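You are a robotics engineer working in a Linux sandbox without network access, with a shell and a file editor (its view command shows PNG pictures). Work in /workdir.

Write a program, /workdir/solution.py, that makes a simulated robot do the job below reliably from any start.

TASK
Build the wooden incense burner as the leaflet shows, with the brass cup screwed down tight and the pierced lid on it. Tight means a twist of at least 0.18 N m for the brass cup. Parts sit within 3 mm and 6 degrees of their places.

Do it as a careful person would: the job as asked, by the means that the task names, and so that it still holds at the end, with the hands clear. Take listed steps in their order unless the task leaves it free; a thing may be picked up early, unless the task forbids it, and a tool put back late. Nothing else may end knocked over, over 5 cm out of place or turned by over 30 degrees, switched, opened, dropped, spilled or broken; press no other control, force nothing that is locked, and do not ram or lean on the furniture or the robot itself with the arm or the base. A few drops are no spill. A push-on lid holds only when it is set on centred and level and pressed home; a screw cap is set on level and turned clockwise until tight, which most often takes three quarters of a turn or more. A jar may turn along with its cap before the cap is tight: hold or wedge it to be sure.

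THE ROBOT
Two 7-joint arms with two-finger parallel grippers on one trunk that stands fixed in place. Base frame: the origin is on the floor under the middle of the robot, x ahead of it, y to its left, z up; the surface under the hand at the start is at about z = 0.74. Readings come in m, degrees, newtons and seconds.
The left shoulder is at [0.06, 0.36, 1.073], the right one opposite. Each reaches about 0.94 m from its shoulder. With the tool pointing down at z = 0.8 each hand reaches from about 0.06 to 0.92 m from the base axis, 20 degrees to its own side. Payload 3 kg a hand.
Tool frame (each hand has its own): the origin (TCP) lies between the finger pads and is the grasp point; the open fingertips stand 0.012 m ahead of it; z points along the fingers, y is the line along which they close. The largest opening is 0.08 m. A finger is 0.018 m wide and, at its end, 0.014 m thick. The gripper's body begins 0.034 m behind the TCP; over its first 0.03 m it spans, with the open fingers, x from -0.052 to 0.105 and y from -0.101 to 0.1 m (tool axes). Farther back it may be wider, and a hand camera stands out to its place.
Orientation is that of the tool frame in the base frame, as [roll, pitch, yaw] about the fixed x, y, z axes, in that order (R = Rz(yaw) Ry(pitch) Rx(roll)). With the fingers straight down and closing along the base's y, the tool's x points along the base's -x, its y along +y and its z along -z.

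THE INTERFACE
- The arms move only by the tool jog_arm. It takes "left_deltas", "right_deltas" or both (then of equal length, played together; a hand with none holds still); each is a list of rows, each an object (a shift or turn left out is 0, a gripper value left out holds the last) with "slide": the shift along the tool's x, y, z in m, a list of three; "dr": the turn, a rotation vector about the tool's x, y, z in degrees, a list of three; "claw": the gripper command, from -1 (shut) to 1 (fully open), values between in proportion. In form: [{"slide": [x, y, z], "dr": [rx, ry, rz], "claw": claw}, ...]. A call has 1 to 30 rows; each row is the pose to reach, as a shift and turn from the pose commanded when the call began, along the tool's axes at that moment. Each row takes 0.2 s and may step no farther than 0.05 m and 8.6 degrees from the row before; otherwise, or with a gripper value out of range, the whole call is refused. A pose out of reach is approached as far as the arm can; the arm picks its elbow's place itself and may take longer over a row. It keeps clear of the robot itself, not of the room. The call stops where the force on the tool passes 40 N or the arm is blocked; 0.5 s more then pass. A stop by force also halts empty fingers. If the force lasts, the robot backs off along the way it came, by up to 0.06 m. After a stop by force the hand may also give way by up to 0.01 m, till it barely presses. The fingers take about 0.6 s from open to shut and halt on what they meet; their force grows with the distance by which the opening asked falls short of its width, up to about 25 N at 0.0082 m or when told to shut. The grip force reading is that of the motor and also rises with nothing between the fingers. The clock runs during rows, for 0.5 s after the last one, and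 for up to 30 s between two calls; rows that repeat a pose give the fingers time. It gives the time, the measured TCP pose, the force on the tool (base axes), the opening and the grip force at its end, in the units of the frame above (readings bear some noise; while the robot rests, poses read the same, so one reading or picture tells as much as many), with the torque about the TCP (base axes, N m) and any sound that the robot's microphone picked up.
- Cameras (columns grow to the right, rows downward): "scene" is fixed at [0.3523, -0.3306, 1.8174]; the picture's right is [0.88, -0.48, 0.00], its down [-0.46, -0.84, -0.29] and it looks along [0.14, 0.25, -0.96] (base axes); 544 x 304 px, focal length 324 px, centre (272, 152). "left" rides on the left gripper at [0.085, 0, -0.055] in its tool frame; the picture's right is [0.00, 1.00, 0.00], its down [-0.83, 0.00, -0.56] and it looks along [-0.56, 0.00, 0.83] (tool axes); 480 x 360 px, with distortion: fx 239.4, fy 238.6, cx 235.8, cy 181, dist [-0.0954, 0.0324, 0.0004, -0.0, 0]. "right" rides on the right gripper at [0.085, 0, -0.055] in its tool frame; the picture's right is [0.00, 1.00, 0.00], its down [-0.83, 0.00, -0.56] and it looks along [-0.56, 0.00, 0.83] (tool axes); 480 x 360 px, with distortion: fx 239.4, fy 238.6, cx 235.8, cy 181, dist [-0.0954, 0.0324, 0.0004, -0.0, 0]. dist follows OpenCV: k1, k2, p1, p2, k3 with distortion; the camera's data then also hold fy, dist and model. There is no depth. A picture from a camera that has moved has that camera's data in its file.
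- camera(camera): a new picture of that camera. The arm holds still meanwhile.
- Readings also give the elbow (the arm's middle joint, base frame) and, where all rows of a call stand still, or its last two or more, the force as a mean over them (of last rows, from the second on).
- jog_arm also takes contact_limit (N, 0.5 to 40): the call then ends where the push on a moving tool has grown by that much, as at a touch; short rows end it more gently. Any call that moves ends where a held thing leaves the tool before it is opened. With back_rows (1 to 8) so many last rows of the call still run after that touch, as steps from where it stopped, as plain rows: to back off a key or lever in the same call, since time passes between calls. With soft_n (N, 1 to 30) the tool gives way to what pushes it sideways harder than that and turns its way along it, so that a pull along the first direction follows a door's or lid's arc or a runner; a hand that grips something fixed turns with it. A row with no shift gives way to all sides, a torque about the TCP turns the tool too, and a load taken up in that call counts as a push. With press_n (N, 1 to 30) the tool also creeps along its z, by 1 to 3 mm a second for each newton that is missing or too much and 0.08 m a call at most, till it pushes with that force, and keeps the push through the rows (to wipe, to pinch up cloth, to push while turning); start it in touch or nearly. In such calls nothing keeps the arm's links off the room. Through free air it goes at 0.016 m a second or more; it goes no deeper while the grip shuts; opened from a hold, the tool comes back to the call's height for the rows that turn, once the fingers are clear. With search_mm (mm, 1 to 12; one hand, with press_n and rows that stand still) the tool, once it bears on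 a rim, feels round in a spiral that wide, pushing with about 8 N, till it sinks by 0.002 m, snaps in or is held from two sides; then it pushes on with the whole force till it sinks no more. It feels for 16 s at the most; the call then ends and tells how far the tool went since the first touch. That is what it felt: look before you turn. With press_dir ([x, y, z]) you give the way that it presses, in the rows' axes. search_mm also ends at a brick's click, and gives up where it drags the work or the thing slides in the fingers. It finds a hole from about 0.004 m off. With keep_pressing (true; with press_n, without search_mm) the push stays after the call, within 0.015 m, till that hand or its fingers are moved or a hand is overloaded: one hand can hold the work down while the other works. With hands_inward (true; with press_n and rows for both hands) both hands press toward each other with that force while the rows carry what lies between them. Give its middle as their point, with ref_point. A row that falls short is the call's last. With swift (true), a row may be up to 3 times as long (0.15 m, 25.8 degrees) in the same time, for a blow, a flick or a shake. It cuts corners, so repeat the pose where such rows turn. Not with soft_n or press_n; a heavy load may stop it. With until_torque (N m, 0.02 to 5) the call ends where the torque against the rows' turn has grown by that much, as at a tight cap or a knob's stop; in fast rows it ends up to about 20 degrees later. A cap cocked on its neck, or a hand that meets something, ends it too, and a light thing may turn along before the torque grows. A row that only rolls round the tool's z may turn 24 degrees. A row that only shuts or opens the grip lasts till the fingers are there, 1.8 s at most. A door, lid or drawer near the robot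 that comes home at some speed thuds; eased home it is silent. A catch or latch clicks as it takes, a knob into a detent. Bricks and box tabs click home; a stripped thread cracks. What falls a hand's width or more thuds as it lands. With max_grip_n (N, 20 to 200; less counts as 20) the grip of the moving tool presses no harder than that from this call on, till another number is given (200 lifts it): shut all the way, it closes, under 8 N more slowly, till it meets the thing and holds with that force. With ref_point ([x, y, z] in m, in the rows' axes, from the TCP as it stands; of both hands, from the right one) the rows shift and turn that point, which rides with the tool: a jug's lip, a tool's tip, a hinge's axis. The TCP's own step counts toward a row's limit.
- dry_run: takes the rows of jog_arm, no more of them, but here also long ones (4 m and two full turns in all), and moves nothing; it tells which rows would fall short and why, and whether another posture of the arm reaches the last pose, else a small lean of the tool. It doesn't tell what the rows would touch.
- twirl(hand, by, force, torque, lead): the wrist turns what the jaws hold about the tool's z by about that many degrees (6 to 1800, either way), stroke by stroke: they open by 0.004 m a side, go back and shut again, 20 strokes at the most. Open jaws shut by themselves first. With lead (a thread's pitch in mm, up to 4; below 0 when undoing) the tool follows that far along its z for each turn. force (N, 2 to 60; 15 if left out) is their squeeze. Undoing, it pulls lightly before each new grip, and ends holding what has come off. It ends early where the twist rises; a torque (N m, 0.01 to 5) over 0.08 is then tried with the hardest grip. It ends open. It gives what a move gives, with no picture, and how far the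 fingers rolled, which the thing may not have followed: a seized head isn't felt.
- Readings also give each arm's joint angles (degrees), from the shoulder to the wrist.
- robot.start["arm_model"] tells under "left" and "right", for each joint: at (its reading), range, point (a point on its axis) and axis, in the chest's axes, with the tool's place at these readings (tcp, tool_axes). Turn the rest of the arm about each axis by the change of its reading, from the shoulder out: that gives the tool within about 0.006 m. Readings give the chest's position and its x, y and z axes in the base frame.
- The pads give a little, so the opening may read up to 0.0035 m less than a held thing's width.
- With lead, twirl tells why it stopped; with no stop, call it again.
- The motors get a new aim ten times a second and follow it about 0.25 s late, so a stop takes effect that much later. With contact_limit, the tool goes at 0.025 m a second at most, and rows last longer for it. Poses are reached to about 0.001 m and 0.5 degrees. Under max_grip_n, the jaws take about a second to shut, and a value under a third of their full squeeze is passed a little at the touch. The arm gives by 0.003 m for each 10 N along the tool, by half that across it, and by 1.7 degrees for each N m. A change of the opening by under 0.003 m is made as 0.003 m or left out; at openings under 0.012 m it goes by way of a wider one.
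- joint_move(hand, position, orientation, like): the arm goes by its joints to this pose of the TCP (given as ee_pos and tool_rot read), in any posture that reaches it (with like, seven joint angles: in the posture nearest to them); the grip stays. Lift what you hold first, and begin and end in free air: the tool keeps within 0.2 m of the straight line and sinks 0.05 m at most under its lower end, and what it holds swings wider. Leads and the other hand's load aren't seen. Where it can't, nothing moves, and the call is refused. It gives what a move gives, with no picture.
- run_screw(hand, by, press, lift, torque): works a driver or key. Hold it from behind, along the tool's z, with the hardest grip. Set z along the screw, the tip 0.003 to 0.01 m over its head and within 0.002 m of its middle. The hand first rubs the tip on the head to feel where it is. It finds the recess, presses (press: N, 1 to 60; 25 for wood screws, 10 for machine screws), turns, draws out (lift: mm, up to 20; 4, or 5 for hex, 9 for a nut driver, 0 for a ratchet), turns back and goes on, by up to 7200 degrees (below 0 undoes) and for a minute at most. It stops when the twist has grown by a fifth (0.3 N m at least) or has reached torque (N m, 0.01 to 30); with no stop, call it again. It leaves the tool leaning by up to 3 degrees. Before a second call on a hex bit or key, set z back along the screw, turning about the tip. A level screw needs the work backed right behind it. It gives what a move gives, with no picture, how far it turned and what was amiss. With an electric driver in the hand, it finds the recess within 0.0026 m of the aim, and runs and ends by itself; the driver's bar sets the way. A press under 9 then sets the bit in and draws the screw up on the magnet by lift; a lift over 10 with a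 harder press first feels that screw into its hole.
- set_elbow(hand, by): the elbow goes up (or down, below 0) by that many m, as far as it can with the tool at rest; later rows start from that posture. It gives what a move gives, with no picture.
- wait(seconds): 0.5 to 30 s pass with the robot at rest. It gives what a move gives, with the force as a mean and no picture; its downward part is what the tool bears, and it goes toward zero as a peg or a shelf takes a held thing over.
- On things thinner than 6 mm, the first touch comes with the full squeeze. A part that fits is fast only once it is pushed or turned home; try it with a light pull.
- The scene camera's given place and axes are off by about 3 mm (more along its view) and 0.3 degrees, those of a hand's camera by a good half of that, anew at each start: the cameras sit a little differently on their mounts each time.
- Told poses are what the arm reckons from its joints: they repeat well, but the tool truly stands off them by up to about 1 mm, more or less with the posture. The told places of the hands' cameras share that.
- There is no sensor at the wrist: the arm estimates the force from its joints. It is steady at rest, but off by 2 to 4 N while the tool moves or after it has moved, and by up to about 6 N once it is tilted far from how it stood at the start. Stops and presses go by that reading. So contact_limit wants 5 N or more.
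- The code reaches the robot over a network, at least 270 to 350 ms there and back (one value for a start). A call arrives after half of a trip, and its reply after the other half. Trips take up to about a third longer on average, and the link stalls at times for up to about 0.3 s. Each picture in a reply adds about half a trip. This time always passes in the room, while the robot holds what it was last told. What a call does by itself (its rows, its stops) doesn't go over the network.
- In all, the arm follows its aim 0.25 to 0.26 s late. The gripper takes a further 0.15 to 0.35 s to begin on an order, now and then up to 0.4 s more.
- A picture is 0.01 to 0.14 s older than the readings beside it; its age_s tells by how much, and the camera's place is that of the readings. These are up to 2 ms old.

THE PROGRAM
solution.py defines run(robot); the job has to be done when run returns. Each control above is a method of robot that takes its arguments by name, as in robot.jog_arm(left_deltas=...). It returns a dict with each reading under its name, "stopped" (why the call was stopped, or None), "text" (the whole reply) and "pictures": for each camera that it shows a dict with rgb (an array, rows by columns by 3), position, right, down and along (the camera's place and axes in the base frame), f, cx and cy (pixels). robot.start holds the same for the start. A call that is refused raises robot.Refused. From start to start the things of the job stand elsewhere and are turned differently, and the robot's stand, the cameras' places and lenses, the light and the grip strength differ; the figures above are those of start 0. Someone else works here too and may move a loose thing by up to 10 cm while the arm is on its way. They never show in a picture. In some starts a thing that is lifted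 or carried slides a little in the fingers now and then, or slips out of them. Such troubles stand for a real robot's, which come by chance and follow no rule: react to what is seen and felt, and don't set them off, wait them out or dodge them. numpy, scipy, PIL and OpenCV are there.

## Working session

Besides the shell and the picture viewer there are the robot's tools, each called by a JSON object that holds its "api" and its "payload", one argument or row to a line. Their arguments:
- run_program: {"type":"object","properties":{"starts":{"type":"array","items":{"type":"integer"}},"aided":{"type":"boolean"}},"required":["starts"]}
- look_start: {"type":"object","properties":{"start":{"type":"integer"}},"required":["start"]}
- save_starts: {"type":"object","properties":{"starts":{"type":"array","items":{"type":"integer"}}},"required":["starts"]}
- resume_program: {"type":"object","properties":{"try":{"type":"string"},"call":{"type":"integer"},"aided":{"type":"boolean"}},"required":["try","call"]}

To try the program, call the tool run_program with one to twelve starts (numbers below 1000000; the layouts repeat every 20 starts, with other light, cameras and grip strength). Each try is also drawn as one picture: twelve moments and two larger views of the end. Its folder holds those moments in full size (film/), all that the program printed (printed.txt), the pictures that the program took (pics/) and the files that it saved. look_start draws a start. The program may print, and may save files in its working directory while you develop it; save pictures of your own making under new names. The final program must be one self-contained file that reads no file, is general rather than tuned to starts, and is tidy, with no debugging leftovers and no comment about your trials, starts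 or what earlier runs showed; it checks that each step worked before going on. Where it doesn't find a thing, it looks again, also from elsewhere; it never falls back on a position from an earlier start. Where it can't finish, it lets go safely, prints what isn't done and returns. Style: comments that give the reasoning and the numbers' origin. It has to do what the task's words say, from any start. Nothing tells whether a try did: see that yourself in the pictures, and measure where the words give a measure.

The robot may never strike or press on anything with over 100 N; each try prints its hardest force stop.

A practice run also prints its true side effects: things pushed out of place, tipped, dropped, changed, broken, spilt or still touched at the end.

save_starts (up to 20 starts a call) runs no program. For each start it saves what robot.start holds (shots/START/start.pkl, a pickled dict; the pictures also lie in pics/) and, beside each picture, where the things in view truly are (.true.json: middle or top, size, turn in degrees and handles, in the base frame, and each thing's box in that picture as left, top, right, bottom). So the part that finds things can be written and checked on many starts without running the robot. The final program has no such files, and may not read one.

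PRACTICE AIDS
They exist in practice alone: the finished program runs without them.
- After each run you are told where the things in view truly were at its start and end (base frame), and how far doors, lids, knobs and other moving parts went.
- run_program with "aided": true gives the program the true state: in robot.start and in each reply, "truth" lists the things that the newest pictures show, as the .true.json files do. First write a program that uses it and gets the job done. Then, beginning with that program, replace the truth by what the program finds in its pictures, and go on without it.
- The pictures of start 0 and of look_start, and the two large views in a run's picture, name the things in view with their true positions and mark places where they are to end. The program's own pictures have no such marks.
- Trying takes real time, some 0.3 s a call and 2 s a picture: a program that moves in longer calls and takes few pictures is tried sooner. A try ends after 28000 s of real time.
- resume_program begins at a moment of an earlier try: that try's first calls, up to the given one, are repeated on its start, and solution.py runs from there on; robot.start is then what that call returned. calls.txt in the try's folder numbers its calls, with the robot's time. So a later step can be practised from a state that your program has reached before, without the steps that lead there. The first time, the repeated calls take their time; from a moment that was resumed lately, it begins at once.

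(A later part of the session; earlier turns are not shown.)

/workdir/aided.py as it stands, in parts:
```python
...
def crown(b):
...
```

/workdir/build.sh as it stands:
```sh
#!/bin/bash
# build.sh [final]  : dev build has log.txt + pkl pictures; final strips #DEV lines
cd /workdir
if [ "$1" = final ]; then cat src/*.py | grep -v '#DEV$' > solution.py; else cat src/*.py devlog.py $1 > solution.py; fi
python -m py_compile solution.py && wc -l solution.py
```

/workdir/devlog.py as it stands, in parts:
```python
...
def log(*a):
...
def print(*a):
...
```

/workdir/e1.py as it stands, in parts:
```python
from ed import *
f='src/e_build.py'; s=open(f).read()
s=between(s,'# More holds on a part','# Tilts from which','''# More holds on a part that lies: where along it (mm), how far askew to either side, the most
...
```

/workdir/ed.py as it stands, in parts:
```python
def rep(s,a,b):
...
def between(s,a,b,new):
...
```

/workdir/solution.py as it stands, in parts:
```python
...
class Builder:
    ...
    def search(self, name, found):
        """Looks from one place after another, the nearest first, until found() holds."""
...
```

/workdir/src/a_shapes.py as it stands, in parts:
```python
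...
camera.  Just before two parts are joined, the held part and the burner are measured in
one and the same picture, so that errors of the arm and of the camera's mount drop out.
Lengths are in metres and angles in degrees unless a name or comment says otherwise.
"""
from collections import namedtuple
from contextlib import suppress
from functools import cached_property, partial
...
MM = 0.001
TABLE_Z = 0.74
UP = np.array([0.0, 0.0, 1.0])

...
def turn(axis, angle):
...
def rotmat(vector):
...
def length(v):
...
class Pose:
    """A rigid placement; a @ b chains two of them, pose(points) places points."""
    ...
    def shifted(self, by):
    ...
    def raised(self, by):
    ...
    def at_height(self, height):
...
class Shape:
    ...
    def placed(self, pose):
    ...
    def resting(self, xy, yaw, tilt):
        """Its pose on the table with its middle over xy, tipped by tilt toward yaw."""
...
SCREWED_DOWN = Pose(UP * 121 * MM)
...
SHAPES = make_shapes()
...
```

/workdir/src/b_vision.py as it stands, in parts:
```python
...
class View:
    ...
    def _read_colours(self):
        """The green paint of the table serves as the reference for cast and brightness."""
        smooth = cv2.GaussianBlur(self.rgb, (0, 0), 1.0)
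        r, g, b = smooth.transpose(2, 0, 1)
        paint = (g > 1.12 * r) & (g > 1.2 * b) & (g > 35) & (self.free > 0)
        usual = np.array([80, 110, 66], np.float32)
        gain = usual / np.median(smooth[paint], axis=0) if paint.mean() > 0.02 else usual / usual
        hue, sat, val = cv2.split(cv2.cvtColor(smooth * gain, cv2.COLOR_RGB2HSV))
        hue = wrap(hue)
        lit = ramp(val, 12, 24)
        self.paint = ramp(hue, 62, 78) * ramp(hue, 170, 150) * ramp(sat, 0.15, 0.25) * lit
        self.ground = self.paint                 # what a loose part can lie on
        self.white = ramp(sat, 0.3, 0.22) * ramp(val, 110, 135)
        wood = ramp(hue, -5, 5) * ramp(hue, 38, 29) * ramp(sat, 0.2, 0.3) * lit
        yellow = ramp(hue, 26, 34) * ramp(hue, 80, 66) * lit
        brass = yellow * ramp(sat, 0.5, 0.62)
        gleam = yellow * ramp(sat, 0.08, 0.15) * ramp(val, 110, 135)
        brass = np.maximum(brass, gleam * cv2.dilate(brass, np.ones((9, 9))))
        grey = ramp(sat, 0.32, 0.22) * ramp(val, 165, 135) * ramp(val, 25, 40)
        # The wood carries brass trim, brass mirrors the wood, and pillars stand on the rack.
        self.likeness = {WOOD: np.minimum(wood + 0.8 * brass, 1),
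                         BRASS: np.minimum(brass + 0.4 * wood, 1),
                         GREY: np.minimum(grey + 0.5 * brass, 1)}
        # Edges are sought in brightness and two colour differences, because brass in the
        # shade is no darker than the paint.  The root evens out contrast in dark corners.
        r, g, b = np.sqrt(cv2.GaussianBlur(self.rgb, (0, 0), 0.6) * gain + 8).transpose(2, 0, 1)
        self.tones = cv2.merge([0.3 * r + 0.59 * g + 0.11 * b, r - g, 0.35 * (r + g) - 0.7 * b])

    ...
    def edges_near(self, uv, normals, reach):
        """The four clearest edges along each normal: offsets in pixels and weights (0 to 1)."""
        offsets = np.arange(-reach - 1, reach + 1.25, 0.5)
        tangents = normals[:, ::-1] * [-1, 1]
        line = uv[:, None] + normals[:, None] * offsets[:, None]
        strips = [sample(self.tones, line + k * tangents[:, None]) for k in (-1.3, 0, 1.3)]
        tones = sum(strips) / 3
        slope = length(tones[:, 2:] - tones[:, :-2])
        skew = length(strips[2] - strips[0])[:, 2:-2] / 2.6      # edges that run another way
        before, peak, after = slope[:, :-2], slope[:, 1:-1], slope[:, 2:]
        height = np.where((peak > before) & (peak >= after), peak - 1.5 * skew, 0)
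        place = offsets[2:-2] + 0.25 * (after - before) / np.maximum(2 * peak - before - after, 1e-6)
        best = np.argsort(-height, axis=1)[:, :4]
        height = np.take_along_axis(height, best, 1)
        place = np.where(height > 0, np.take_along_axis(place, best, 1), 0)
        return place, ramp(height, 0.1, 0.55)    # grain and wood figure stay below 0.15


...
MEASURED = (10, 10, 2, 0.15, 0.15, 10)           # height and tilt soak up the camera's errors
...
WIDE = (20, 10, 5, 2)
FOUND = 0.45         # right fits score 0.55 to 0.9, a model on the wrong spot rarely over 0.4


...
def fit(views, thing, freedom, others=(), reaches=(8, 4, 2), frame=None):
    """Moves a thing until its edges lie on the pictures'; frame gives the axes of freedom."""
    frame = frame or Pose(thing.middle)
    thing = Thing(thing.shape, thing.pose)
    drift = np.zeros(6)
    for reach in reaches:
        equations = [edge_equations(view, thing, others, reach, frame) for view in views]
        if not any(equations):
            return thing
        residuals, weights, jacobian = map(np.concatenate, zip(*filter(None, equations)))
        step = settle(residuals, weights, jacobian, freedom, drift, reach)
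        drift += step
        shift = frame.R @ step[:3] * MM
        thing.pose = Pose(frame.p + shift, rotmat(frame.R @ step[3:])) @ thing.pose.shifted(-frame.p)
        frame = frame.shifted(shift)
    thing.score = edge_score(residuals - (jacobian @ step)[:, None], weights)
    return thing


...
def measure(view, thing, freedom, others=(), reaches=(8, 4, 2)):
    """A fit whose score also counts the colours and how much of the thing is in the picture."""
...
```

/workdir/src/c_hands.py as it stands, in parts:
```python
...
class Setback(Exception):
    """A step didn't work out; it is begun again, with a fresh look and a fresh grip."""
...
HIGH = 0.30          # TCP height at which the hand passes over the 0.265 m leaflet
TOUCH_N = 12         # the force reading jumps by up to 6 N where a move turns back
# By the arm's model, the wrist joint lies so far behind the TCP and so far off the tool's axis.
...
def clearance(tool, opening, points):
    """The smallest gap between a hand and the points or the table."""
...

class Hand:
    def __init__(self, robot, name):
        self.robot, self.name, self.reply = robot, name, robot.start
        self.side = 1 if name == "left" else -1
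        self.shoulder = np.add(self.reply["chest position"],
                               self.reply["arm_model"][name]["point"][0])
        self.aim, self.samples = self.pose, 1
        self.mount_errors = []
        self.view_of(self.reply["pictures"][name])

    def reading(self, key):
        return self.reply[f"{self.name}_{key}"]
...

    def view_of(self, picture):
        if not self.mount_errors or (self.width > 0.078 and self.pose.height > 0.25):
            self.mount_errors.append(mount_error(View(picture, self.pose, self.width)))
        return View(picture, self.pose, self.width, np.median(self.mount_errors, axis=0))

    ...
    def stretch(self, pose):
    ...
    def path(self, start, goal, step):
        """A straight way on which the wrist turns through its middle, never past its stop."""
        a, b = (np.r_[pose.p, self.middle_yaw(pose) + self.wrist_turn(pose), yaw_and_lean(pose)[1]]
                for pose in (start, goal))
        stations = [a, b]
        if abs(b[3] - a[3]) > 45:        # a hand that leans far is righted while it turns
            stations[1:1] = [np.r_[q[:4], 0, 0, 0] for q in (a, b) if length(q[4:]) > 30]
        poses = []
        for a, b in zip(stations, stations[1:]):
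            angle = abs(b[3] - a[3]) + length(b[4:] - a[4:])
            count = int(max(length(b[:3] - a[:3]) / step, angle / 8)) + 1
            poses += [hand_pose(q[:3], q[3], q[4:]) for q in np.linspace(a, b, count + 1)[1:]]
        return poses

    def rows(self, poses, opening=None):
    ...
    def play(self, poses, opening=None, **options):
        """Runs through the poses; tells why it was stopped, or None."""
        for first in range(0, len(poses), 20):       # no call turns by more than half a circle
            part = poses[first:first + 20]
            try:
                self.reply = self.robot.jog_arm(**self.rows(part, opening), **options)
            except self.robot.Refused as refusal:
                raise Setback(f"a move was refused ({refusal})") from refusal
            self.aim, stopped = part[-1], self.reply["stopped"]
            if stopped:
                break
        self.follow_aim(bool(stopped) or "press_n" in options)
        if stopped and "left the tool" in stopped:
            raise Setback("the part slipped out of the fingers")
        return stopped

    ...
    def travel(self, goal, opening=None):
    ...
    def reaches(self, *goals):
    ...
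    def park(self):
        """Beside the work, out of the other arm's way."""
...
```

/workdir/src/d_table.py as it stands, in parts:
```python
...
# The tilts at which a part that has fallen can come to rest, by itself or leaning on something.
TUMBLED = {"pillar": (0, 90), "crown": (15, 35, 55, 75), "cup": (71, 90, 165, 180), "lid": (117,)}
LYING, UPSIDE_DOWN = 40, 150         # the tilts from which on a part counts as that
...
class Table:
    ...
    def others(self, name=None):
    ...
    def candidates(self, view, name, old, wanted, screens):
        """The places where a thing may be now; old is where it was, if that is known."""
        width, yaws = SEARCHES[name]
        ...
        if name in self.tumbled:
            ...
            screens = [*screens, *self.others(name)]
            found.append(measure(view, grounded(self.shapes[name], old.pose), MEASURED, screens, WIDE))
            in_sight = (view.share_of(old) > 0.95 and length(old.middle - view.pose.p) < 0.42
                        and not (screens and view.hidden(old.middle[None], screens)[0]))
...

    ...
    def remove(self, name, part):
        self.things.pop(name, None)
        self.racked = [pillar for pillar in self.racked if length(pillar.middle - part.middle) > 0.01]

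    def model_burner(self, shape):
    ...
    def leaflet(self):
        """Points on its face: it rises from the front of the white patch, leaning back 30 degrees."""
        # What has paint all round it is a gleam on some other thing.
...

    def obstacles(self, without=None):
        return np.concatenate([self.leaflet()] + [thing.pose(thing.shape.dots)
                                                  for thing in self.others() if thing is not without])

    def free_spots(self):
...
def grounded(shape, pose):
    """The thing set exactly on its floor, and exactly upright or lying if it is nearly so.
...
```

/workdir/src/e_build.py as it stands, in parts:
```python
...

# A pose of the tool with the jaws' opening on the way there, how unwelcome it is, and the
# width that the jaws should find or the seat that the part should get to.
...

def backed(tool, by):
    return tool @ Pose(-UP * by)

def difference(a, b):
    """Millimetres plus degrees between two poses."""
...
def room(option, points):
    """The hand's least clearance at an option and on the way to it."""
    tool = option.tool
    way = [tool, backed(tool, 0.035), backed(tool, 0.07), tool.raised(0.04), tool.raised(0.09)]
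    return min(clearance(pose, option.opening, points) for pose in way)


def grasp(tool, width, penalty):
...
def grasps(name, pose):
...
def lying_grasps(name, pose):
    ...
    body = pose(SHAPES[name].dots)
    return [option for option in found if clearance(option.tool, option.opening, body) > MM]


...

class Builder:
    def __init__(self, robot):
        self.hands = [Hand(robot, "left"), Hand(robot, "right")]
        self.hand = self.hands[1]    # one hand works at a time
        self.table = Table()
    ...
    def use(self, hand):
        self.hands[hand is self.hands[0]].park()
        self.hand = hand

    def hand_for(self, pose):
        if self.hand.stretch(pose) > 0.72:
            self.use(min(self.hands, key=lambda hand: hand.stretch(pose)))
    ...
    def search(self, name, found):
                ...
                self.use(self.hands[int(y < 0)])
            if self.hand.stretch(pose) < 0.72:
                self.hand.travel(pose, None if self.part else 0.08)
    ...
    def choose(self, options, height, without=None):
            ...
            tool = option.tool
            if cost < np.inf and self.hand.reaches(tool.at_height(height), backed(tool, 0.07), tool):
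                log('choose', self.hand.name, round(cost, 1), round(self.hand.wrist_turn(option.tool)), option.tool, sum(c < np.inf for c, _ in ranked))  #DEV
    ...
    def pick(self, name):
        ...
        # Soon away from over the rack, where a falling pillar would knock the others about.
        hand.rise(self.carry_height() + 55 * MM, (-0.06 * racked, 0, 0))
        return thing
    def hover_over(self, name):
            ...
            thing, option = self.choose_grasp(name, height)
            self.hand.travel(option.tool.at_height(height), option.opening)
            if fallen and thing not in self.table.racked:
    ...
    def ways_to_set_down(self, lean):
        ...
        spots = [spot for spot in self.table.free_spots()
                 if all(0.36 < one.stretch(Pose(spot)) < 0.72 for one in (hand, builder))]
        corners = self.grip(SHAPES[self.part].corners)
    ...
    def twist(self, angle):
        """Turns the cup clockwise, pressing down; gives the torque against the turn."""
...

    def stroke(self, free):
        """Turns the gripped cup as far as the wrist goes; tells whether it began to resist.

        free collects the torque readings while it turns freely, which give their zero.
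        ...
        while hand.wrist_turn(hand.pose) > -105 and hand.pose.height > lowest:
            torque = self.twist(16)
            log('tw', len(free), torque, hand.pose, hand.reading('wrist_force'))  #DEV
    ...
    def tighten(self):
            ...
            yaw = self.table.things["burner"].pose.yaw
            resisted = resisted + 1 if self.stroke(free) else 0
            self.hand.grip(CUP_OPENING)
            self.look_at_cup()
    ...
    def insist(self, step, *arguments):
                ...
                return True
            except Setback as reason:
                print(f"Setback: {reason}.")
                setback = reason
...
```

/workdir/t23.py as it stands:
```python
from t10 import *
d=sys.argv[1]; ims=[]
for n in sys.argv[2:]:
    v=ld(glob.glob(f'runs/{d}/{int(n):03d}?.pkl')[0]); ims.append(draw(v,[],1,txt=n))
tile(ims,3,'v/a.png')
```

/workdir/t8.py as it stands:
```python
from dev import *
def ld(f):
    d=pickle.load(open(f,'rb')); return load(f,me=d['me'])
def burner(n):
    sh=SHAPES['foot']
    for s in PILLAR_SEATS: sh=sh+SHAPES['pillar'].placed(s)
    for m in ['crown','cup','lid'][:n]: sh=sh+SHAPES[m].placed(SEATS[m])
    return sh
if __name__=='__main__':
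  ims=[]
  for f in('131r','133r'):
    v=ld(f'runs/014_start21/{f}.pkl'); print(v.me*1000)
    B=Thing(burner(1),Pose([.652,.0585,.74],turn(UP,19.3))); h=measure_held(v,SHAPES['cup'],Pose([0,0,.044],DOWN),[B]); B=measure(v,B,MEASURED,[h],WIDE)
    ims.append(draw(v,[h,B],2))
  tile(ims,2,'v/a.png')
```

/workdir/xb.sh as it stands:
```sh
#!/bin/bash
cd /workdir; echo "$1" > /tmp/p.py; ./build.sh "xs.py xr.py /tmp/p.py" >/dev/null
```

```bash
cd /workdir && python lp.py 049_start149 108 425; grep -a ">>" runs/049_start149/log.txt | awk '$1>108' | cut -c1-200 | head; echo; python lp.py 049_start141 114 545; grep -a ">>" runs/049_start141/log.txt | awk '$1>290' | cut -c1-200 | head -8
```

```text
109 choose right -18.2 -19 (337 -45.8 878 y74.6 t21.3) 3
110 INJECT 3 (422 -52.3 934 y54.7 t21.6)
110 PRINT Setback: the part slipped out of the fingers.
141 pin [320 126 749] y-138 t88.8 T 299,159,749/90 1064,-721,9/90 245,296,749/90 321,126,748/90 523,-60,770/0
144 choose left 13.1 125 (336 140 756 y41.7 t135) 55
151 grip 0.0161 (-14.8 -0.6 -4.6 y-182 t45.0)
153 choose left -6.2 -14 (430 140 796 y-90.0 t135) 33
157 down (430 139 799 y-90.0 t135) touch
169 pin [436 171 748. ] y67.7 t90.0 T 291,155,748/90 1064,-721,9/90 245,296,749/90 437,171,749/90 523,-60,770/0
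170 choose left 7.8 -38 (428 151 756 y-112 t135) 63
178 grip 0.0161 (-15.1 -0.4 -4.2 y-171 t44.8)
180 choose left -8.3 -14 (430 140 796 y-90.0 t135) 34
183 down (429 139 796 y-90.2 t135)
195 pin [429 131. 775] y22.5 t0.6 T 291,155,748/90 1064,-721,9/90 245,296,749/90 430,131,775/0 523,-60,770/0
196 choose left -20.0 24 (429 130 796 y-52.5 t0.0) 54
203 grip 0.0158 (-0.3 -0.3 56.4 y-74.6 t0.2)
205 choose left -7.8 -4 (359 -90.9 841 y-105 t0.1) 6
233 pin [290 154 748] y-42.4 t89.2 T 291,155,748/90 1064,-721,9/90 245,296,749/90 523,-60,770/0
236 choose left 1.5 44 (306 140 756 y-42.6 t135) 65
243 grip 0.0161 (34.1 -0.7 44.6 y-14.3 t134)
245 choose left -4.8 -14 (430 140 795 y-90.0 t134) 34
248 down (430 139 795 y-90.0 t134) touch
260 pin [429 130 775. ] y-97.9 t0.3 T 430,131,775/0 1064,-721,9/90 245,296,749/90 523,-60,770/0
261 choose left -20.0 24 (428 130 796 y-52.9 t0.0) 54
268 grip 0.0158 (0.2 0.1 56.0 y44.8 t0.2)
270 choose left -4.4 36 (391 -47.1 840 y-60.2 t0.3) 6
308 pin [238 294 742] y-117 t88.5 T 1064,-721,9/90 245,296,749/90 523,-60,770/0
325 choose left 90.2 38 (238 294 756 y-27.1 t135) 58
332 grip 0.0695 (-5.0 34.9 5.1 y-269 t89.8)
333 no choice left 0
337 choose left 17.7 -16 (390 180 755 y-89.9 t135) 16
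338 PRINT Setback: the left hand didn't get through (out of reach).
339 no choice left 0
340 choose left 14.3 -46 (390 180 755 y-119 t135) 16
343 down (390 179 755 y-119 t135) touch
355 pin [394 186 747] y-209 t88.3 T 1064,-721,9/90 395,187,749/90 523,-60,770/0
356 choose left 1.2 43 (412 175 756 y-29.8 t135) 65
363 grip 0.0158 (-15.4 -0.5 -4.6 y-183 t45.0)
365 choose left -6.9 -14 (430 140 795 y-90.0 t135) 34
368 down (430 139 796 y-90.0 t134) touch
380 pin [430 131 775] y-99.2 t0.3 T 1064,-721,9/90 430,132,775/0 523,-60,770/0
381 choose left -19.9 23 (430 131 796 y-54.2 t0.0) 54
388 grip 0.0161 (0.2 0.1 56.5 y45.4 t0.1)
390 choose left -6.3 -47 (313 -56.8 841 y-150 t0.2) 6
422 PRINT Setback: the is nowhere to be seen.
110   >> jog_arm heard: thud, thud, thud, thud
111   >> jog_arm heard: thud, thud, thud
309   >> dry_run left hand would fall short: row 3, 4 (row 3: joint 2, 4 at its end (1 is at the shoulder); short by 0.046 m and 14.0 degrees; another posture of the a
310   >> dry_run left hand would fall short: row 5, 6, 7, 8, 9 (row 5: joint 2, 4 at its end (1 is at the shoulder); short by 0.033 m and 21.0 degrees; no clear postur
311   >> dry_run left hand would fall short: row 5, 6, 7, 8 (row 5: joint 2, 4 at its end (1 is at the shoulder); short by 0.006 m and 3.0 degrees; no clear posture re
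312   >> dry_run left hand would fall short: row 5, 6, 7, 8 (row 5: joint 2, 4 at its end (1 is at the shoulder); short by 0.009 m and 5.0 degrees; no clear posture re
313   >> dry_run left hand would fall short: row 3, 4, 5 (row 3: joint 2, 4 at its end (1 is at the shoulder); short by 0.054 m and 13.0 degrees; no clear posture reac
314   >> dry_run left hand would fall short: row 4, 5, 6, 7, 8 (row 4: the arm would meet the robot's body; short by 0.014 m and 9.0 degrees; another posture of the ar
315   >> dry_run left hand would fall short: row 4, 5, 6 (row 4: joint 2, 4 at its end (1 is at the shoulder); short by 0.009 m and 2.0 degrees; another posture of the
316   >> dry_run left hand would fall short: row 3, 4, 5 (row 3: joint 2, 4 at its end (1 is at the shoulder); short by 0.057 m and 13.0 degrees; no clear posture reac

115 choose right -17.9 28 (608 43.3 877 y-251 t21.5) 3
116 INJECT 4 (595 -44.1 937 y72.0 t21.3)
116 PRINT Setback: the part slipped out of the fingers.
137 pin [ 584 -106 748] y-82.3 t86.8 T -71,223,748/90 704,249,749/90 561,167,749/90 584,-107,749/90 559,-32,770/0
142 no choice left 5
145 choose right 49.4 29 (587 -127 756 y-262 t25.0) 4
152 grip 0.0156 (-47.5 -0.1 31.0 y-181 t115)
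153 PRINT Setback: the part slipped out of the fingers.
167 pin [560 167 749] y-177 t88.5 T -71,223,748/90 704,249,749/90 561,167,749/90 567,-111,748/90 559,-31,770/0
168 choose left 59.1 34 (539 167 753 y-32.9 t0.0) 14
174 PRINT Setback: the left hand didn't get through (stopped in row 4 (left hand): the force on the tool changed by as much as was asked; th
184 pin [560 167 748] y-177 t89.1 T -71,223,748/90 704,249,749/90 561,167,749/90 567,-111,748/90 559,-31,770/0
185 choose left 67.4 34 (539 167 756 y-32.8 t25.0) 14
189 PRINT Setback: the isn't where it was.
199 pin [560 167 748] y-177 t89.9 T -71,223,748/90 704,249,749/90 561,167,749/90 567,-111,748/90 559,-31,770/0
200 choose left 67.4 34 (539 166 756 y-32.9 t25.0) 14
206 PRINT Setback: the left hand didn't get through (stopped in row 3 (left hand): the force on the tool changed by as much as was asked; th
216 pin [560 167 749] y-177 t88.9 T -71,223,748/90 704,249,749/90 561,167,749/90 567,-111,748/90 559,-31,770/0
217 choose left 70.5 -22 (560 167 753 y-87.8 t0.0) 14
224 grip 0.0692 (0.3 34.9 4.8 y89.8 t89.9)
225 no choice left 0
226 choose left 5.1 -74 (430 140 753 y-150 t0.1) 92
229 down (430 139 753 y-150 t0.2)
241 pin [432 140 748] y-239 t89.1 T -71,223,748/90 704,249,749/90 432,140,748/90 567,-111,748/90 559,-31,770/0
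242 choose left -0.2 17 (442 122 756 y-59.7 t135) 60
249 grip 0.0156 (-15.6 0.3 -4.6 y-183 t45.3)
250 PRINT Setback: the part slipped out of the fingers.
263 pin [704 248 748] y-240 t89.3 T -71,223,748/90 704,249,749/90 382,178,749/90 567,-111,748/90 559,-31,770/0
264 choose left 39.8 -4 (714 230 753 y-60.5 t0.0) 34
271 grip 0.0156 (-14.0 -0.2 5.0 y-179 t90.1)
272 no choice left 0
273 choose left 4.5 23 (390 100 753 y-60.0 t0.4) 173
276 down (390 100 753 y-59.9 t0.4)
288 pin [383 121 748] y-239 t89.2 T -71,223,748/90 383,121,748/90 382,178,749/90 567,-111,748/90 559,-31,770/0
289 choose left -1.0 23 (393 103 756 y-59.9 t135) 65
296 grip 0.0156 (-15.4 0.1 -4.3 y-183 t45.0)
298 choose left -12.1 37 (390 -60.0 796 y-60.0 t135) 184
300 PRINT Setback: the left hand didn't get through (out of reach).
302 PRINT Setback: the part slipped out of the fingers.
317 pin [ 567 -110 747] y-82.6 t88.0 T 
319 choose left 61.5 6 (569 -131 756 y-82.7 t25.0) 5
326 grip 0.0156 (46.7 1.1 30.3 y-1.9 t115)
327 no choice left 0
328 choose left 7.3 9 (390 -100 756 y-90.0 t25.1) 180
331 down (389 -99.7 755 y-89.8 t24.9)
343 pin [390 -79. 748] y89.5 t87.8 T -71,223,748/90 439,-70,749/90 382,178,749/90 389,-79,748/90 555,-23,770/0
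344 choose left 0.9 9 (390 -99.9 756 y-90.4 t135) 52
351 grip 0.0156 (-15.4 0.2 -3.8 y-182 t45.0)
353 choose left -15.4 39 (390 -100 796 y-60.0 t135) 166
356 down (390 -99.8 797 y-60.2 t135) touch
368 pin [ 394 -107 776] y-3.1 t0.5 T 
369 choose left -19.8 21 (394 -107 796 y-78.1 t0.0) 54
376 grip 0.0156 (0.5 -0.0 56.2 y-75.3 t0.1)
378 choose left -5.9 5 (690 42.7 841 y-67.1 t0.0) 6
398 pin [439 -70.1 748] y-179 t89.9 T -71,223,748/90 439,-70,749/90 382,178,749/90 555,-23,770/0
399 choose left 14.5 -85 (418 -70.1 756 y-179 t135) 22
407 grip 0.0156 (34.4 0.4 45.1 y-3.4 t135)
409 choose left -15.3 37 (390 -60.0 796 y-60.0 t135) 167
413 down (390 -60.2 796 y-60.1 t135)
425 pin [395 -67. 776. ] y25.8 t0.4 T -71,223,748/90 394,-67,775/0 382,178,749/90 555,-23,770/0
426 choose left -19.7 18 (395 -66.8 796 y-79.2 t0.0) 53
433 grip 0.0156 (-0.0 -0.0 56.0 y-105 t0.2)
435 choose left -4.1 0 (691 98.3 841 y-67.3 t0.1) 6
460 pin [382 177 748] y-53.2 t86.4 T -71,223,748/90 382,178,749/90 555,-23,770/0
463 choose left -0.9 22 (394 160 756 y-53.7 t135) 65
470 grip 0.0156 (34.6 0.3 44.8 y-6.0 t135)
472 choose left -11.1 37 (390 -60.0 796 y-60.0 t135) 166
474 PRINT Setback: the left hand didn't get through (out of reach).
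479 choose left -13.1 7 (390 -60.0 796 y-90.0 t135) 166
482 down (390 -59.1 796 y-90.1 t134)
494 pin [390 -66.5 775] y-3.6 t0.4 T -71,223,748/90 390,-67,775/0 555,-23,770/0
495 choose left -19.7 19 (390 -66.5 796 y-78.6 t0.0) 54
502 grip 0.0156 (-0.6 -0.4 56.3 y-74.8 t0.1)
504 choose left -6.5 97 (633 42.2 843 y22.9 t0.0) 6
540 PRINT Setback: the is nowhere to be seen.
302   >> jog_arm heard: thud stopped in row 8 (left hand): the held thing left the tool; the commanded pose is now the measured one
318   >> dry_run left hand would fall short: row 5, 6, 7 (row 5: the arm is stretched; short by 0.001 m and 14.0 degrees; no clear posture reaches the last pose from h
477   >> dry_run left hand would fall short: row 3, 4 (row 3: joint 6 at its end (1 is at the shoulder); short by 0.059 m and 0.0 degrees; another posture of the arm r
478   >> dry_run left hand would fall short: row 3, 4 (row 3: joint 6 at its end (1 is at the shoulder); short by 0.042 m and 0.0 degrees; another posture of the arm r
```

```bash
cd /workdir && export OMP_NUM_THREADS=1 OPENBLAS_NUM_THREADS=1 && python lp.py 049_start155 440 535; ls runs/049_start155/4[5-8]*.pkl | xargs -n1 basename | tr '\n' ' '; grep -ah dragged runs/0[34]*/log.txt | awk '$4>0{printf "%d ", $3}'
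```

```text
441 grip lid 0.014 (0.1 0.5 43.8 y29.9 t0.1)
443 choose right -19.5 -13 (666 -44.0 949 y60.0 t0.2) 6
444 INJECT 7 (642 -95.5 984 y52.5 t0.4)
444 PRINT Setback: the part slipped out of the fingers.
460 PRINT Setback: the lid isn't where it seemed to be.
474 PRINT Setback: the lid isn't where it seemed to be.
488 pin [ 653 -123 760] y26.8 t102 T 653,-124,763/101
488 no choice right 0
489 no choice left 0
489 PRINT Setback: neither hand has a free way to the lid.
503 pin [ 653 -124 761] y24.9 t102 T 653,-124,763/101
503 no choice right 0
504 no choice left 0
504 PRINT Setback: neither hand has a free way to the lid.
518 PRINT Setback: the lid isn't where it seemed to be.
532 pin [ 653 -124 761] y25.0 t101 T 653,-124,763/101
532 no choice right 0
533 no choice left 0
533 PRINT Setback: neither hand has a free way to the lid.
450r.pkl 452r.pkl 454r.pkl 456r.pkl 458r.pkl 460r.pkl 462r.pkl 464r.pkl 466r.pkl 468r.pkl 470r.pkl 472r.pkl 474r.pkl 476r.pkl 478r.pkl 480r.pkl 482r.pkl 484r.pkl 486r.pkl 488r.pkl 22 5 5 2 28 10 5 4 1 15 2 27 3 4 0 29 1 15 3 4 3 6 3 1 15 6 5 1 18 1 23 1 14 4 0 24 20 3 2 24 1 29 
```

```bash
cd /workdir && export OMP_NUM_THREADS=1 OPENBLAS_NUM_THREADS=1 && python t23.py 049_start155 456 458 460 && cat > /tmp/t.py <<'EOF'
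from t10 import *
sh=burner(1)+SHAPES['cup'].placed(SCREWED_DOWN); B=Pose([.666,-.044,.74],turn(UP,128)); pts=B(sh.dots)
lid=SHAPES['lid']
for yaw in (25,115,205,295):
  pose=lid.resting((.653,-.124),yaw,101); body=pose(lid.dots)
  print(yaw,'min dist',KDTree(pts).query(body)[0].min(), 'best',sorted([round(room(o,pts)/MM,1) for o in grasps('lid',pose)])[-3:], sorted([round(min(clearance(p,o.opening,pts) for p in (o.tool,backed(o.tool,.035),backed(o.tool,.07)))/MM,1) for o in grasps('lid',pose)])[-3:])
EOF
python /tmp/t.py
```

```text
25 min dist 0.0016339772344514901 best [np.float64(-8.1), np.float64(-5.3), np.float64(-0.9)] [np.float64(2.1), np.float64(5.1), np.float64(10.6)]
115 min dist 0.0022000879974372646 best [np.float64(-7.1), np.float64(-1.7), np.float64(0.0)] [np.float64(4.2), np.float64(11.0), np.float64(11.3)]
205 min dist 0.0007399104098818024 best [np.float64(-11.1), np.float64(-8.0), np.float64(-4.8)] [np.float64(-8.1), np.float64(-1.0), np.float64(0.5)]
295 min dist 0.0017054843273354126 best [np.float64(-13.0), np.float64(-9.1), np.float64(-0.9)] [np.float64(-8.4), np.float64(-1.7), np.float64(4.8)]
```

View /workdir/v/a.png

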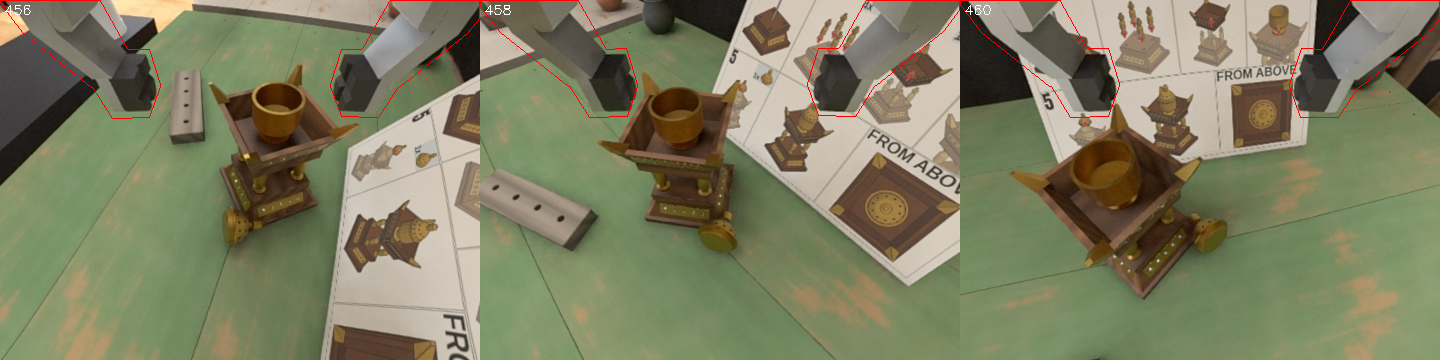

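```bash
cd /workdir && cat > /tmp/e.py <<'EOF'
from ed import *
p='src/e_build.py'; s=open(p).read()
s=between(s,'# A pose of the tool with the jaws','def backed','''# A pose of the tool with the jaws' opening on the way there, how unwelcome it is, the width
# that the jaws should find or the seat that the part should get to, and how far aside of it
# the hand comes down and goes up.
Option = namedtuple("Option", "tool opening penalty width seat aside",
                    defaults=(0, 0, None, np.zeros(3)))


''')
s=rep(s,'''    tool = option.tool
    way = [tool, backed(tool, 0.035), backed(tool, 0.07), tool.raised(0.04), tool.raised(0.09)]
''','''    tool = option.tool
    away = tool.shifted(option.aside).raised(length(option.aside))
    way = [tool, backed(tool, 0.035), backed(tool, 0.07), tool.raised(0.02), away.raised(0.04),
           away.raised(0.09)]
''')
s=rep(s,'''def difference(a, b):''','''def above(option, height):
    return option.tool.shifted(option.aside).at_height(height)


def difference(a, b):''')
s=rep(s,'''    return [option for option in found if clearance(option.tool, option.opening, body) > MM]
''','''    found = [option for option in found if clearance(option.tool, option.opening, body) > MM]
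    # Leaving along its own axis, a leant hand can draw a part out from under the crown.
    return [option._replace(aside=option.tool.axis * [-0.07, -0.07, 0]) for option in found]
''')
s=rep(s,'''self.hand.reaches(tool.at_height(height), backed''','''self.hand.reaches(above(option, height), backed''')
s=rep(s,'''self.hand.travel(option.tool.at_height(height), option.opening)''','''self.hand.travel(above(option, height), option.opening)''')
s=rep(s,'''(-0.06 * racked, 0, 0))''','''(-0.06, 0, 0) if racked else option.aside)''')
open(p,'w').write(s)
p='src/d_table.py'; s=open(p).read()
s=rep(s,''' "lid": (117,)}''','''
           "lid": (100, 117)}''')
open(p,'w').write(s)
EOF
python /tmp/e.py; sed -n '444,451p' runs/049_start155/calls.txt; ./xb.sh "def run(robot): print(resumed(robot, ['lid'], (.666,-.044), 128, ['lid']).build())"
```

```text
444 740.1 s jog_arm
445 741.8 s jog_arm
446 743.0 s jog_arm
447 744.9 s jog_arm
448 745.3 s camera
449 747.8 s jog_arm
450 748.2 s camera
451 751.2 s jog_arm
```

{"api": "resume_program", "payload": {
  "try": "049_start155",
  "call": 449,
  "aided": true
}}

```text
start 155: the program ran to its end; ended at 891 s after 72 calls; force stops 0; side effects: burner cup was dropped, not set down; burner crown was dropped, not set down; burner lid was dropped, not set down; picture: runs/050_start155/film.png
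truly, at the start (base frame, m): burner foot middle [0.662, -0.049, 0.806], turned 155.0 degrees; brass pillar middle [0.439, 0.163, 0.791], turned -65.0 degrees; brass pillar middle [0.458, 0.121, 0.791], turned -65.0 degrees; brass pillar middle [0.477, 0.08, 0.791], turned -65.0 degrees; brass pillar middle [0.496, 0.038, 0.791], turned -65.0 degrees; burner crown middle [0.649, -0.247, 0.77], turned -103.0 degrees; pierced lid middle [0.522, -0.407, 0.766], turned -146.0 degrees; brass cup middle [0.672, -0.413, 0.766], turned -67.0 degrees; pillar rack middle [0.467, 0.101, 0.753], turned -65.0 degrees; leaflet middle [0.877, -0.139, 0.873], turned -92.0 degrees
truly, at the end (base frame, m): burner foot middle [0.666, -0.044, 0.806], turned 128.0 degrees; brass pillar middle [0.661, -0.083, 0.821], turned -118.0 degrees; brass pillar middle [0.705, -0.049, 0.821], turned -111.0 degrees; burner crown middle [0.666, -0.044, 0.876], turned 127.0 degrees; pierced lid middle [0.667, -0.044, 0.932], turned -122.0 degrees; brass cup middle [0.666, -0.044, 0.887], turned -68.0 degrees
39 Setback: the part slipped out of the fingers.
68 []
```

```bash
cd /workdir && export OMP_NUM_THREADS=1 OPENBLAS_NUM_THREADS=1 && python lp.py 050_start155 0 70 'pinned|choose|grip|PRINT'; awk '$1>=165 && $1<176' runs/049_start159/log.txt | grep -v table | cut -c1-150; python t23.py 049_start159 $(ls runs/049_start159/17*.pkl | head -3 | xargs -n1 basename | cut -c1-3); python - <<'EOF'
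import glob,re
for d in sorted(glob.glob('runs/0[1-5]*_start*')):
    try: L=open(d+'/log.txt').read().split('\n')
    except: continue
    g=None; inj=None
    for l in L:
        m=re.match(r'(\d+) grip (\w+)',l)
        if m: g=int(m[1]); part=m[2]
        m=re.match(r'(\d+) .*stopped in row (\d+).*left the tool',l)
        if m: print(part,'+%d'%(int(m[1])-g),'r'+m[2],end='; ')
EOF
```

```text
6 pin [ 653 -123 761] y24.9 t102 T 653,-124,763/101
7 choose right 65.5 -12 (641 -129 765 y54.8 t25.0) 1
14 grip lid 0.0467 (9.5 6.7 -7.5 y27.4 t56.2)
16 choose right -12.7 7 (510 -300 765 y60.0 t25.0) 116
30 pin [ 523 -293. 755] y27.4 t116 T 524,-293,756/117
31 choose right -1.0 -27 (537 -286 756 y26.5 t135) 31
38 grip lid 0.0138 (36.7 -0.4 19.0 y0.6 t108)
39 PRINT Setback: the part slipped out of the fingers.
44 choose right -19.9 -22 (585 -331 784 y26.5 t0.0) 54
52 grip lid 0.014 (-0.3 0.3 44.0 y15.1 t0.1)
54 choose right -19.5 -13 (666 -44.0 949 y59.8 t0.2) 6
68 PRINT []
166 choose right -7.6 -29 (616.8 -179.1 908.8 y34.1 t0.2) 6
167 INJECT 6 (617.4 -179.2 976.7 y33.9 t0.4)
167 PRINT Setback: the part slipped out of the fingers.
171 truth ('cup', [0.601, -0.197, 0.887], 35.0, 70)
173 sits cup (615.9 -180.6 739.4 y-258.6 t0.1)s0.76 (617.7 -178.8 865.0 y-258.5 t0.6)s0.15 off [-2.5 -0.1 -0.6] 0.69
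175 truth ('cup', [0.601, -0.197, 0.887], 35.0, 70)
pillar +1 r9; pillar +1 r8; lid +1 r11; pillar +26 r6; crown +3 r3; crown +1 r10; pillar +3 r8; pillar +1 r9; pillar +1 r10; crown +3 r10; lid +3 r14; lid +1 r13; lid +3 r3; pillar +1 r8; pillar +1 r10; pillar +4 r3; pillar +1 r9; cup +1 r10; pillar +1 r5; pillar +1 r12; pillar +6 r8; cup +1 r7; lid +1 r8; pillar +1 r9; pillar +3 r6; crown +1 r10; lid +1 r13; 
```

View /workdir/v/a.png

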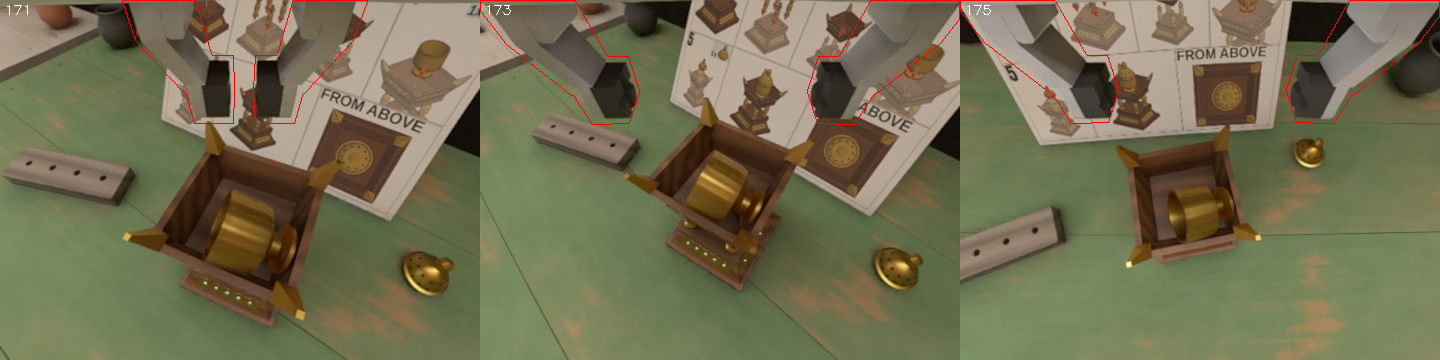

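```bash
cd /workdir && python - <<'EOF'
import glob,re,numpy as np
for d in sorted(glob.glob('runs/03[58]_start*')+glob.glob('runs/049*')):
    L=open(d+'/log.txt').read().split('\n'); out=[]; n=0
    for l in L:
        if ' tw ' in l: n+=1
        m=re.search(r'checks (\S+) (\[.*\])',l)
        if m: c=np.array(eval(m[2])); out.append('%d:%.2f'%(n*16,c.mean()-float(m[1])+.22))
        m=re.search(r'dragged (\S+) (\d)',l)
        if m and (m[2]!='0' or abs(float(m[1]))>1): out.append('D%.0f/%s'%(float(m[1]),m[2]))
    if out: print(d[14:],*out[-6:])
EOF
./build.sh final; awk 'length>100{print FILENAME": "FNR": "length}' solution.py
```

```text
100 1456:0.49 D5/1
101 1456:0.48 D3/1 1472:0.53 D29/2
102 1472:0.50 D10/1
103 1456:0.51 D5/1
104 784:0.12 1440:0.55 D4/1
105 1456:0.47 D2/1 1472:0.42 D16/2
106 1456:0.47 D3/1 1472:0.51 D28/2
108 1456:0.55 D3/1
109 192:-0.02 1440:0.50 D4/1
111 1456:0.58 D1/1 1472:0.46 D30/2
113 1456:0.39 D2/1 1472:0.29 D16/2
114 1456:0.49 D4/1
115 1456:0.53 D4/1
116 1456:0.44 D4/1
117 1456:0.43 D6/1
118 1456:0.50 D3/1
119 1456:0.45 D2/1 1472:0.39 D16/2
127 304:0.06 1440:0.37 D7/1
128 1456:0.39 D5/1
130 512:0.06 1440:0.52 D2/1 1456:0.63 D19/2
132 1456:0.36 D1/1 1472:0.45 D24/2
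143 1456:0.34 D1/1 1472:0.48 D24/2
146 1488:0.57 D20/1
153 1456:0.38 D3/1
155 1456:0.54 D2/1 1472:0.63 D24/2
160 1456:0.54 D1/1 1472:0.54 D29/2
1762 solution.py
solution.py: 420: 101
solution.py: 487: 101
solution.py: 986: 103
solution.py: 1024: 102
solution.py: 1033: 102
solution.py: 1043: 102
```

```bash
cd /workdir && cat > /tmp/e.py <<'EOF'
from ed import *
p='src/a_shapes.py'; s=open(p).read()
s=rep(s,'''one and the same picture, so that errors of the arm and of the camera's mount drop out.
Lengths''','''one and the same picture, so that errors of the arm and of the camera's mount drop out.
Each step is checked by sight; one that went wrong is begun again from what is then seen,
and a part that has fallen is sought, picked up and stood upright first.

Lengths''')
s=rep(s,'''TABLE_Z = 0.74
''','''TABLE_Z = 0.74       # as the task gives it
''')
open(p,'w').write(s)

p='src/b_vision.py'; s=open(p).read()
s=rep(s,'''        place = offsets[2:-2] + 0.25 * (after - before) / np.maximum(2 * peak - before - after, 1e-6)
''','''        curvature = np.maximum(2 * peak - before - after, 1e-6)
        place = offsets[2:-2] + 0.25 * (after - before) / curvature      # the top of a parabola
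''')
s=rep(s,'''        thing.pose = Pose(frame.p + shift, rotmat(frame.R @ step[3:])) @ thing.pose.shifted(-frame.p)
''','''        motion = Pose(frame.p + shift, rotmat(frame.R @ step[3:]))
        thing.pose = motion @ thing.pose.shifted(-frame.p)
''')
s=rep(s,'''FOUND = 0.45         # right fits score 0.55 to 0.9, a model on the wrong spot rarely over 0.4
''','''# A thing shows well over half of its edges; chance lends a misplaced model about a third.
FOUND = 0.45
''')
s=rep(s,'''        """The green paint of the table serves as the reference for cast and brightness."""
''','''        """The green paint of the table serves as the reference for cast and brightness.

        The limits lie between the materials' hues: about 20 for wood, 45 for brass, 100 for paint.
        """
''')
open(p,'w').write(s)

p='src/c_hands.py'; s=open(p).read()
s=rep(s,'''            try:
                self.reply = self.robot.jog_arm(**self.rows(part, opening), **options)
            except self.robot.Refused as refusal:
                raise Setback(f"a move was refused ({refusal})") from refusal
''','''            self.reply = self.robot.jog_arm(**self.rows(part, opening), **options)
''')
s=rep(s,'''            count = int(max(length(b[:3] - a[:3]) / step, angle / 8)) + 1
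''','''            count = int(max(length(b[:3] - a[:3]) / step, angle / 8)) + 1    # 8.6 are allowed
''')
s=rep(s,'''class Hand:
''','''class Hand:
    """One arm with its gripper and camera, moved by poses in the base frame."""

''')
s=rep(s,'''    def view_of(self, picture):
''','''    def view_of(self, picture):
        """Any picture of the open fingers high above the table also calibrates the camera."""
''')
s=rep(s,'''TOUCH_N = 12 ''','''REACH = 0.72         # from the shoulder, level; beyond it the fingers barely point down
TOUCH_N = 12 ''')
open(p,'w').write(s)

p='src/d_table.py'; s=open(p).read()
s=rep(s,'''            found.append(measure(view, grounded(self.shapes[name], old.pose), MEASURED, screens, WIDE))
''','''            start = grounded(self.shapes[name], old.pose)
            found.append(measure(view, start, MEASURED, screens, WIDE))
''')
s=rep(s,'''        self.racked = [pillar for pillar in self.racked if length(pillar.middle - part.middle) > 0.01]
''','''        self.racked = [other for other in self.racked if length(other.middle - part.middle) > 0.01]
''')
s=rep(s,'''"""Points on its face: it rises from the front of the white patch, leaning back 30 degrees."""''','''"""Points on its face, which rises from the white patch's front, 30 degrees backward."""''')
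s=rep(s,'''        return np.concatenate([self.leaflet()] + [thing.pose(thing.shape.dots)
                                                  for thing in self.others() if thing is not without])
''','''        points = [thing.pose(thing.shape.dots) for thing in self.others() if thing is not without]
        return np.concatenate([self.leaflet(), *points])
''')
open(p,'w').write(s)

p='src/e_build.py'; s=open(p).read()
s=rep(s,'''            except Setback as reason:
''','''            except (Setback, self.hand.robot.Refused) as reason:
''')
s=rep(s,'''    def stroke(self, free):
        """Turns the gripped cup as far as the wrist goes; tells whether it began to resist.
''','''    def stroke(self, free, step):
        """Turns the gripped cup in steps as far as the wrist goes; tells whether it resisted.
''')
s=rep(s,'self.twist(16)','self.twist(step)')
s=rep(s,'''            resisted = resisted + 1 if self.stroke(free) else 0
''','''            # Small steps once it has resisted, so as not to drag the burner far round.
            resisted = resisted + 1 if self.stroke(free, 4 if resisted else 16) else 0
''')
s=rep(s,'self.hand.stretch(pose) > 0.72','self.hand.stretch(pose) > REACH')
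s=rep(s,'self.hand.stretch(pose) < 0.72','self.hand.stretch(pose) < REACH')
s=rep(s,'all(0.36 < one.stretch(Pose(spot)) < 0.72','all(REACH / 2 < one.stretch(Pose(spot)) < REACH')
s=rep(s,'''class Builder:
''','''class Builder:
    """Takes the leaflet's steps one by one, and keeps track of what is built and what is held."""

''')
s=rep(s,'''        self.hands[hand is self.hands[0]].park()
''','''        left, right = self.hands
        (right if hand is left else left).park()
''')
open(p,'w').write(s)
EOF
python /tmp/e.py; ./build.sh final; python names.py; awk 'length>100{print FNR": "length": "$0}' solution.py; grep -n "log(\|DEV\|start [0-9]\|run [0-9]\|trial" solution.py; sed -n '/^    def shows/,/^    def outline/p' solution.py; ./build.sh
```

```text
1777 solution.py
unused {'run'}
535:        trials = best + step * grid
537:            (points + gap * np.array(outward) - trials[:, None]) * MM))) for gap in (-0.5, 0.5))
538:        best = trials[np.tanh((light - dark) / 3).sum(1).argmax()]
646:            for trial in (best + step, best - step):
647:                value = worth(trial)
649:                    most, best = value, trial
    def shows(self, uv):
        inside = ((uv > 2) & (uv < self.size - 3)).all(-1)
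        u, v = np.moveaxis(np.clip(uv.round(), 0, self.size - 1).astype(int), -1, 0)
        return inside & (self.free[v, u] > 0)

    def share_of(self, thing):
        return self.shows(self.project(thing.pose(thing.shape.dots))).mean()

    def front_faces(self, things):
        """Corners (from the camera), normals, materials and owners of the faces turned to it."""
        found = []
        for index, thing in enumerate(things):
            quads = thing.pose(thing.shape.quads) - self.pose.p
            normals = thing.shape.normals @ thing.pose.R.T
            keep = ((quads[:, 0] * normals).sum(1) < 0) & ((quads @ self.pose.axis).min(1) > 0.01)
            found.append((quads[keep], normals[keep], thing.shape.stuff[keep],
                          np.full(keep.sum(), index)))
        return [np.concatenate(column) for column in zip(*found)]

    def hidden(self, points, things):
        quads, normals, _, _ = self.front_faces(things)
        rays = points - self.pose.p
        rays = (rays - 1.5 * MM * unit(rays)).astype(np.float32)     # no edge hides itself
        behind = rays @ normals.T.astype(np.float32) < (quads[:, 0] * normals).sum(1)
        for k in range(4):
            wall = unit(np.cross(quads[:, k - 1], quads[:, k])).astype(np.float32)
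            behind &= rays @ wall.T <= 1e-7
        return behind.any(1)

    def outline(self, thing, others=(), spacing=3.0):
1834 solution.py
```

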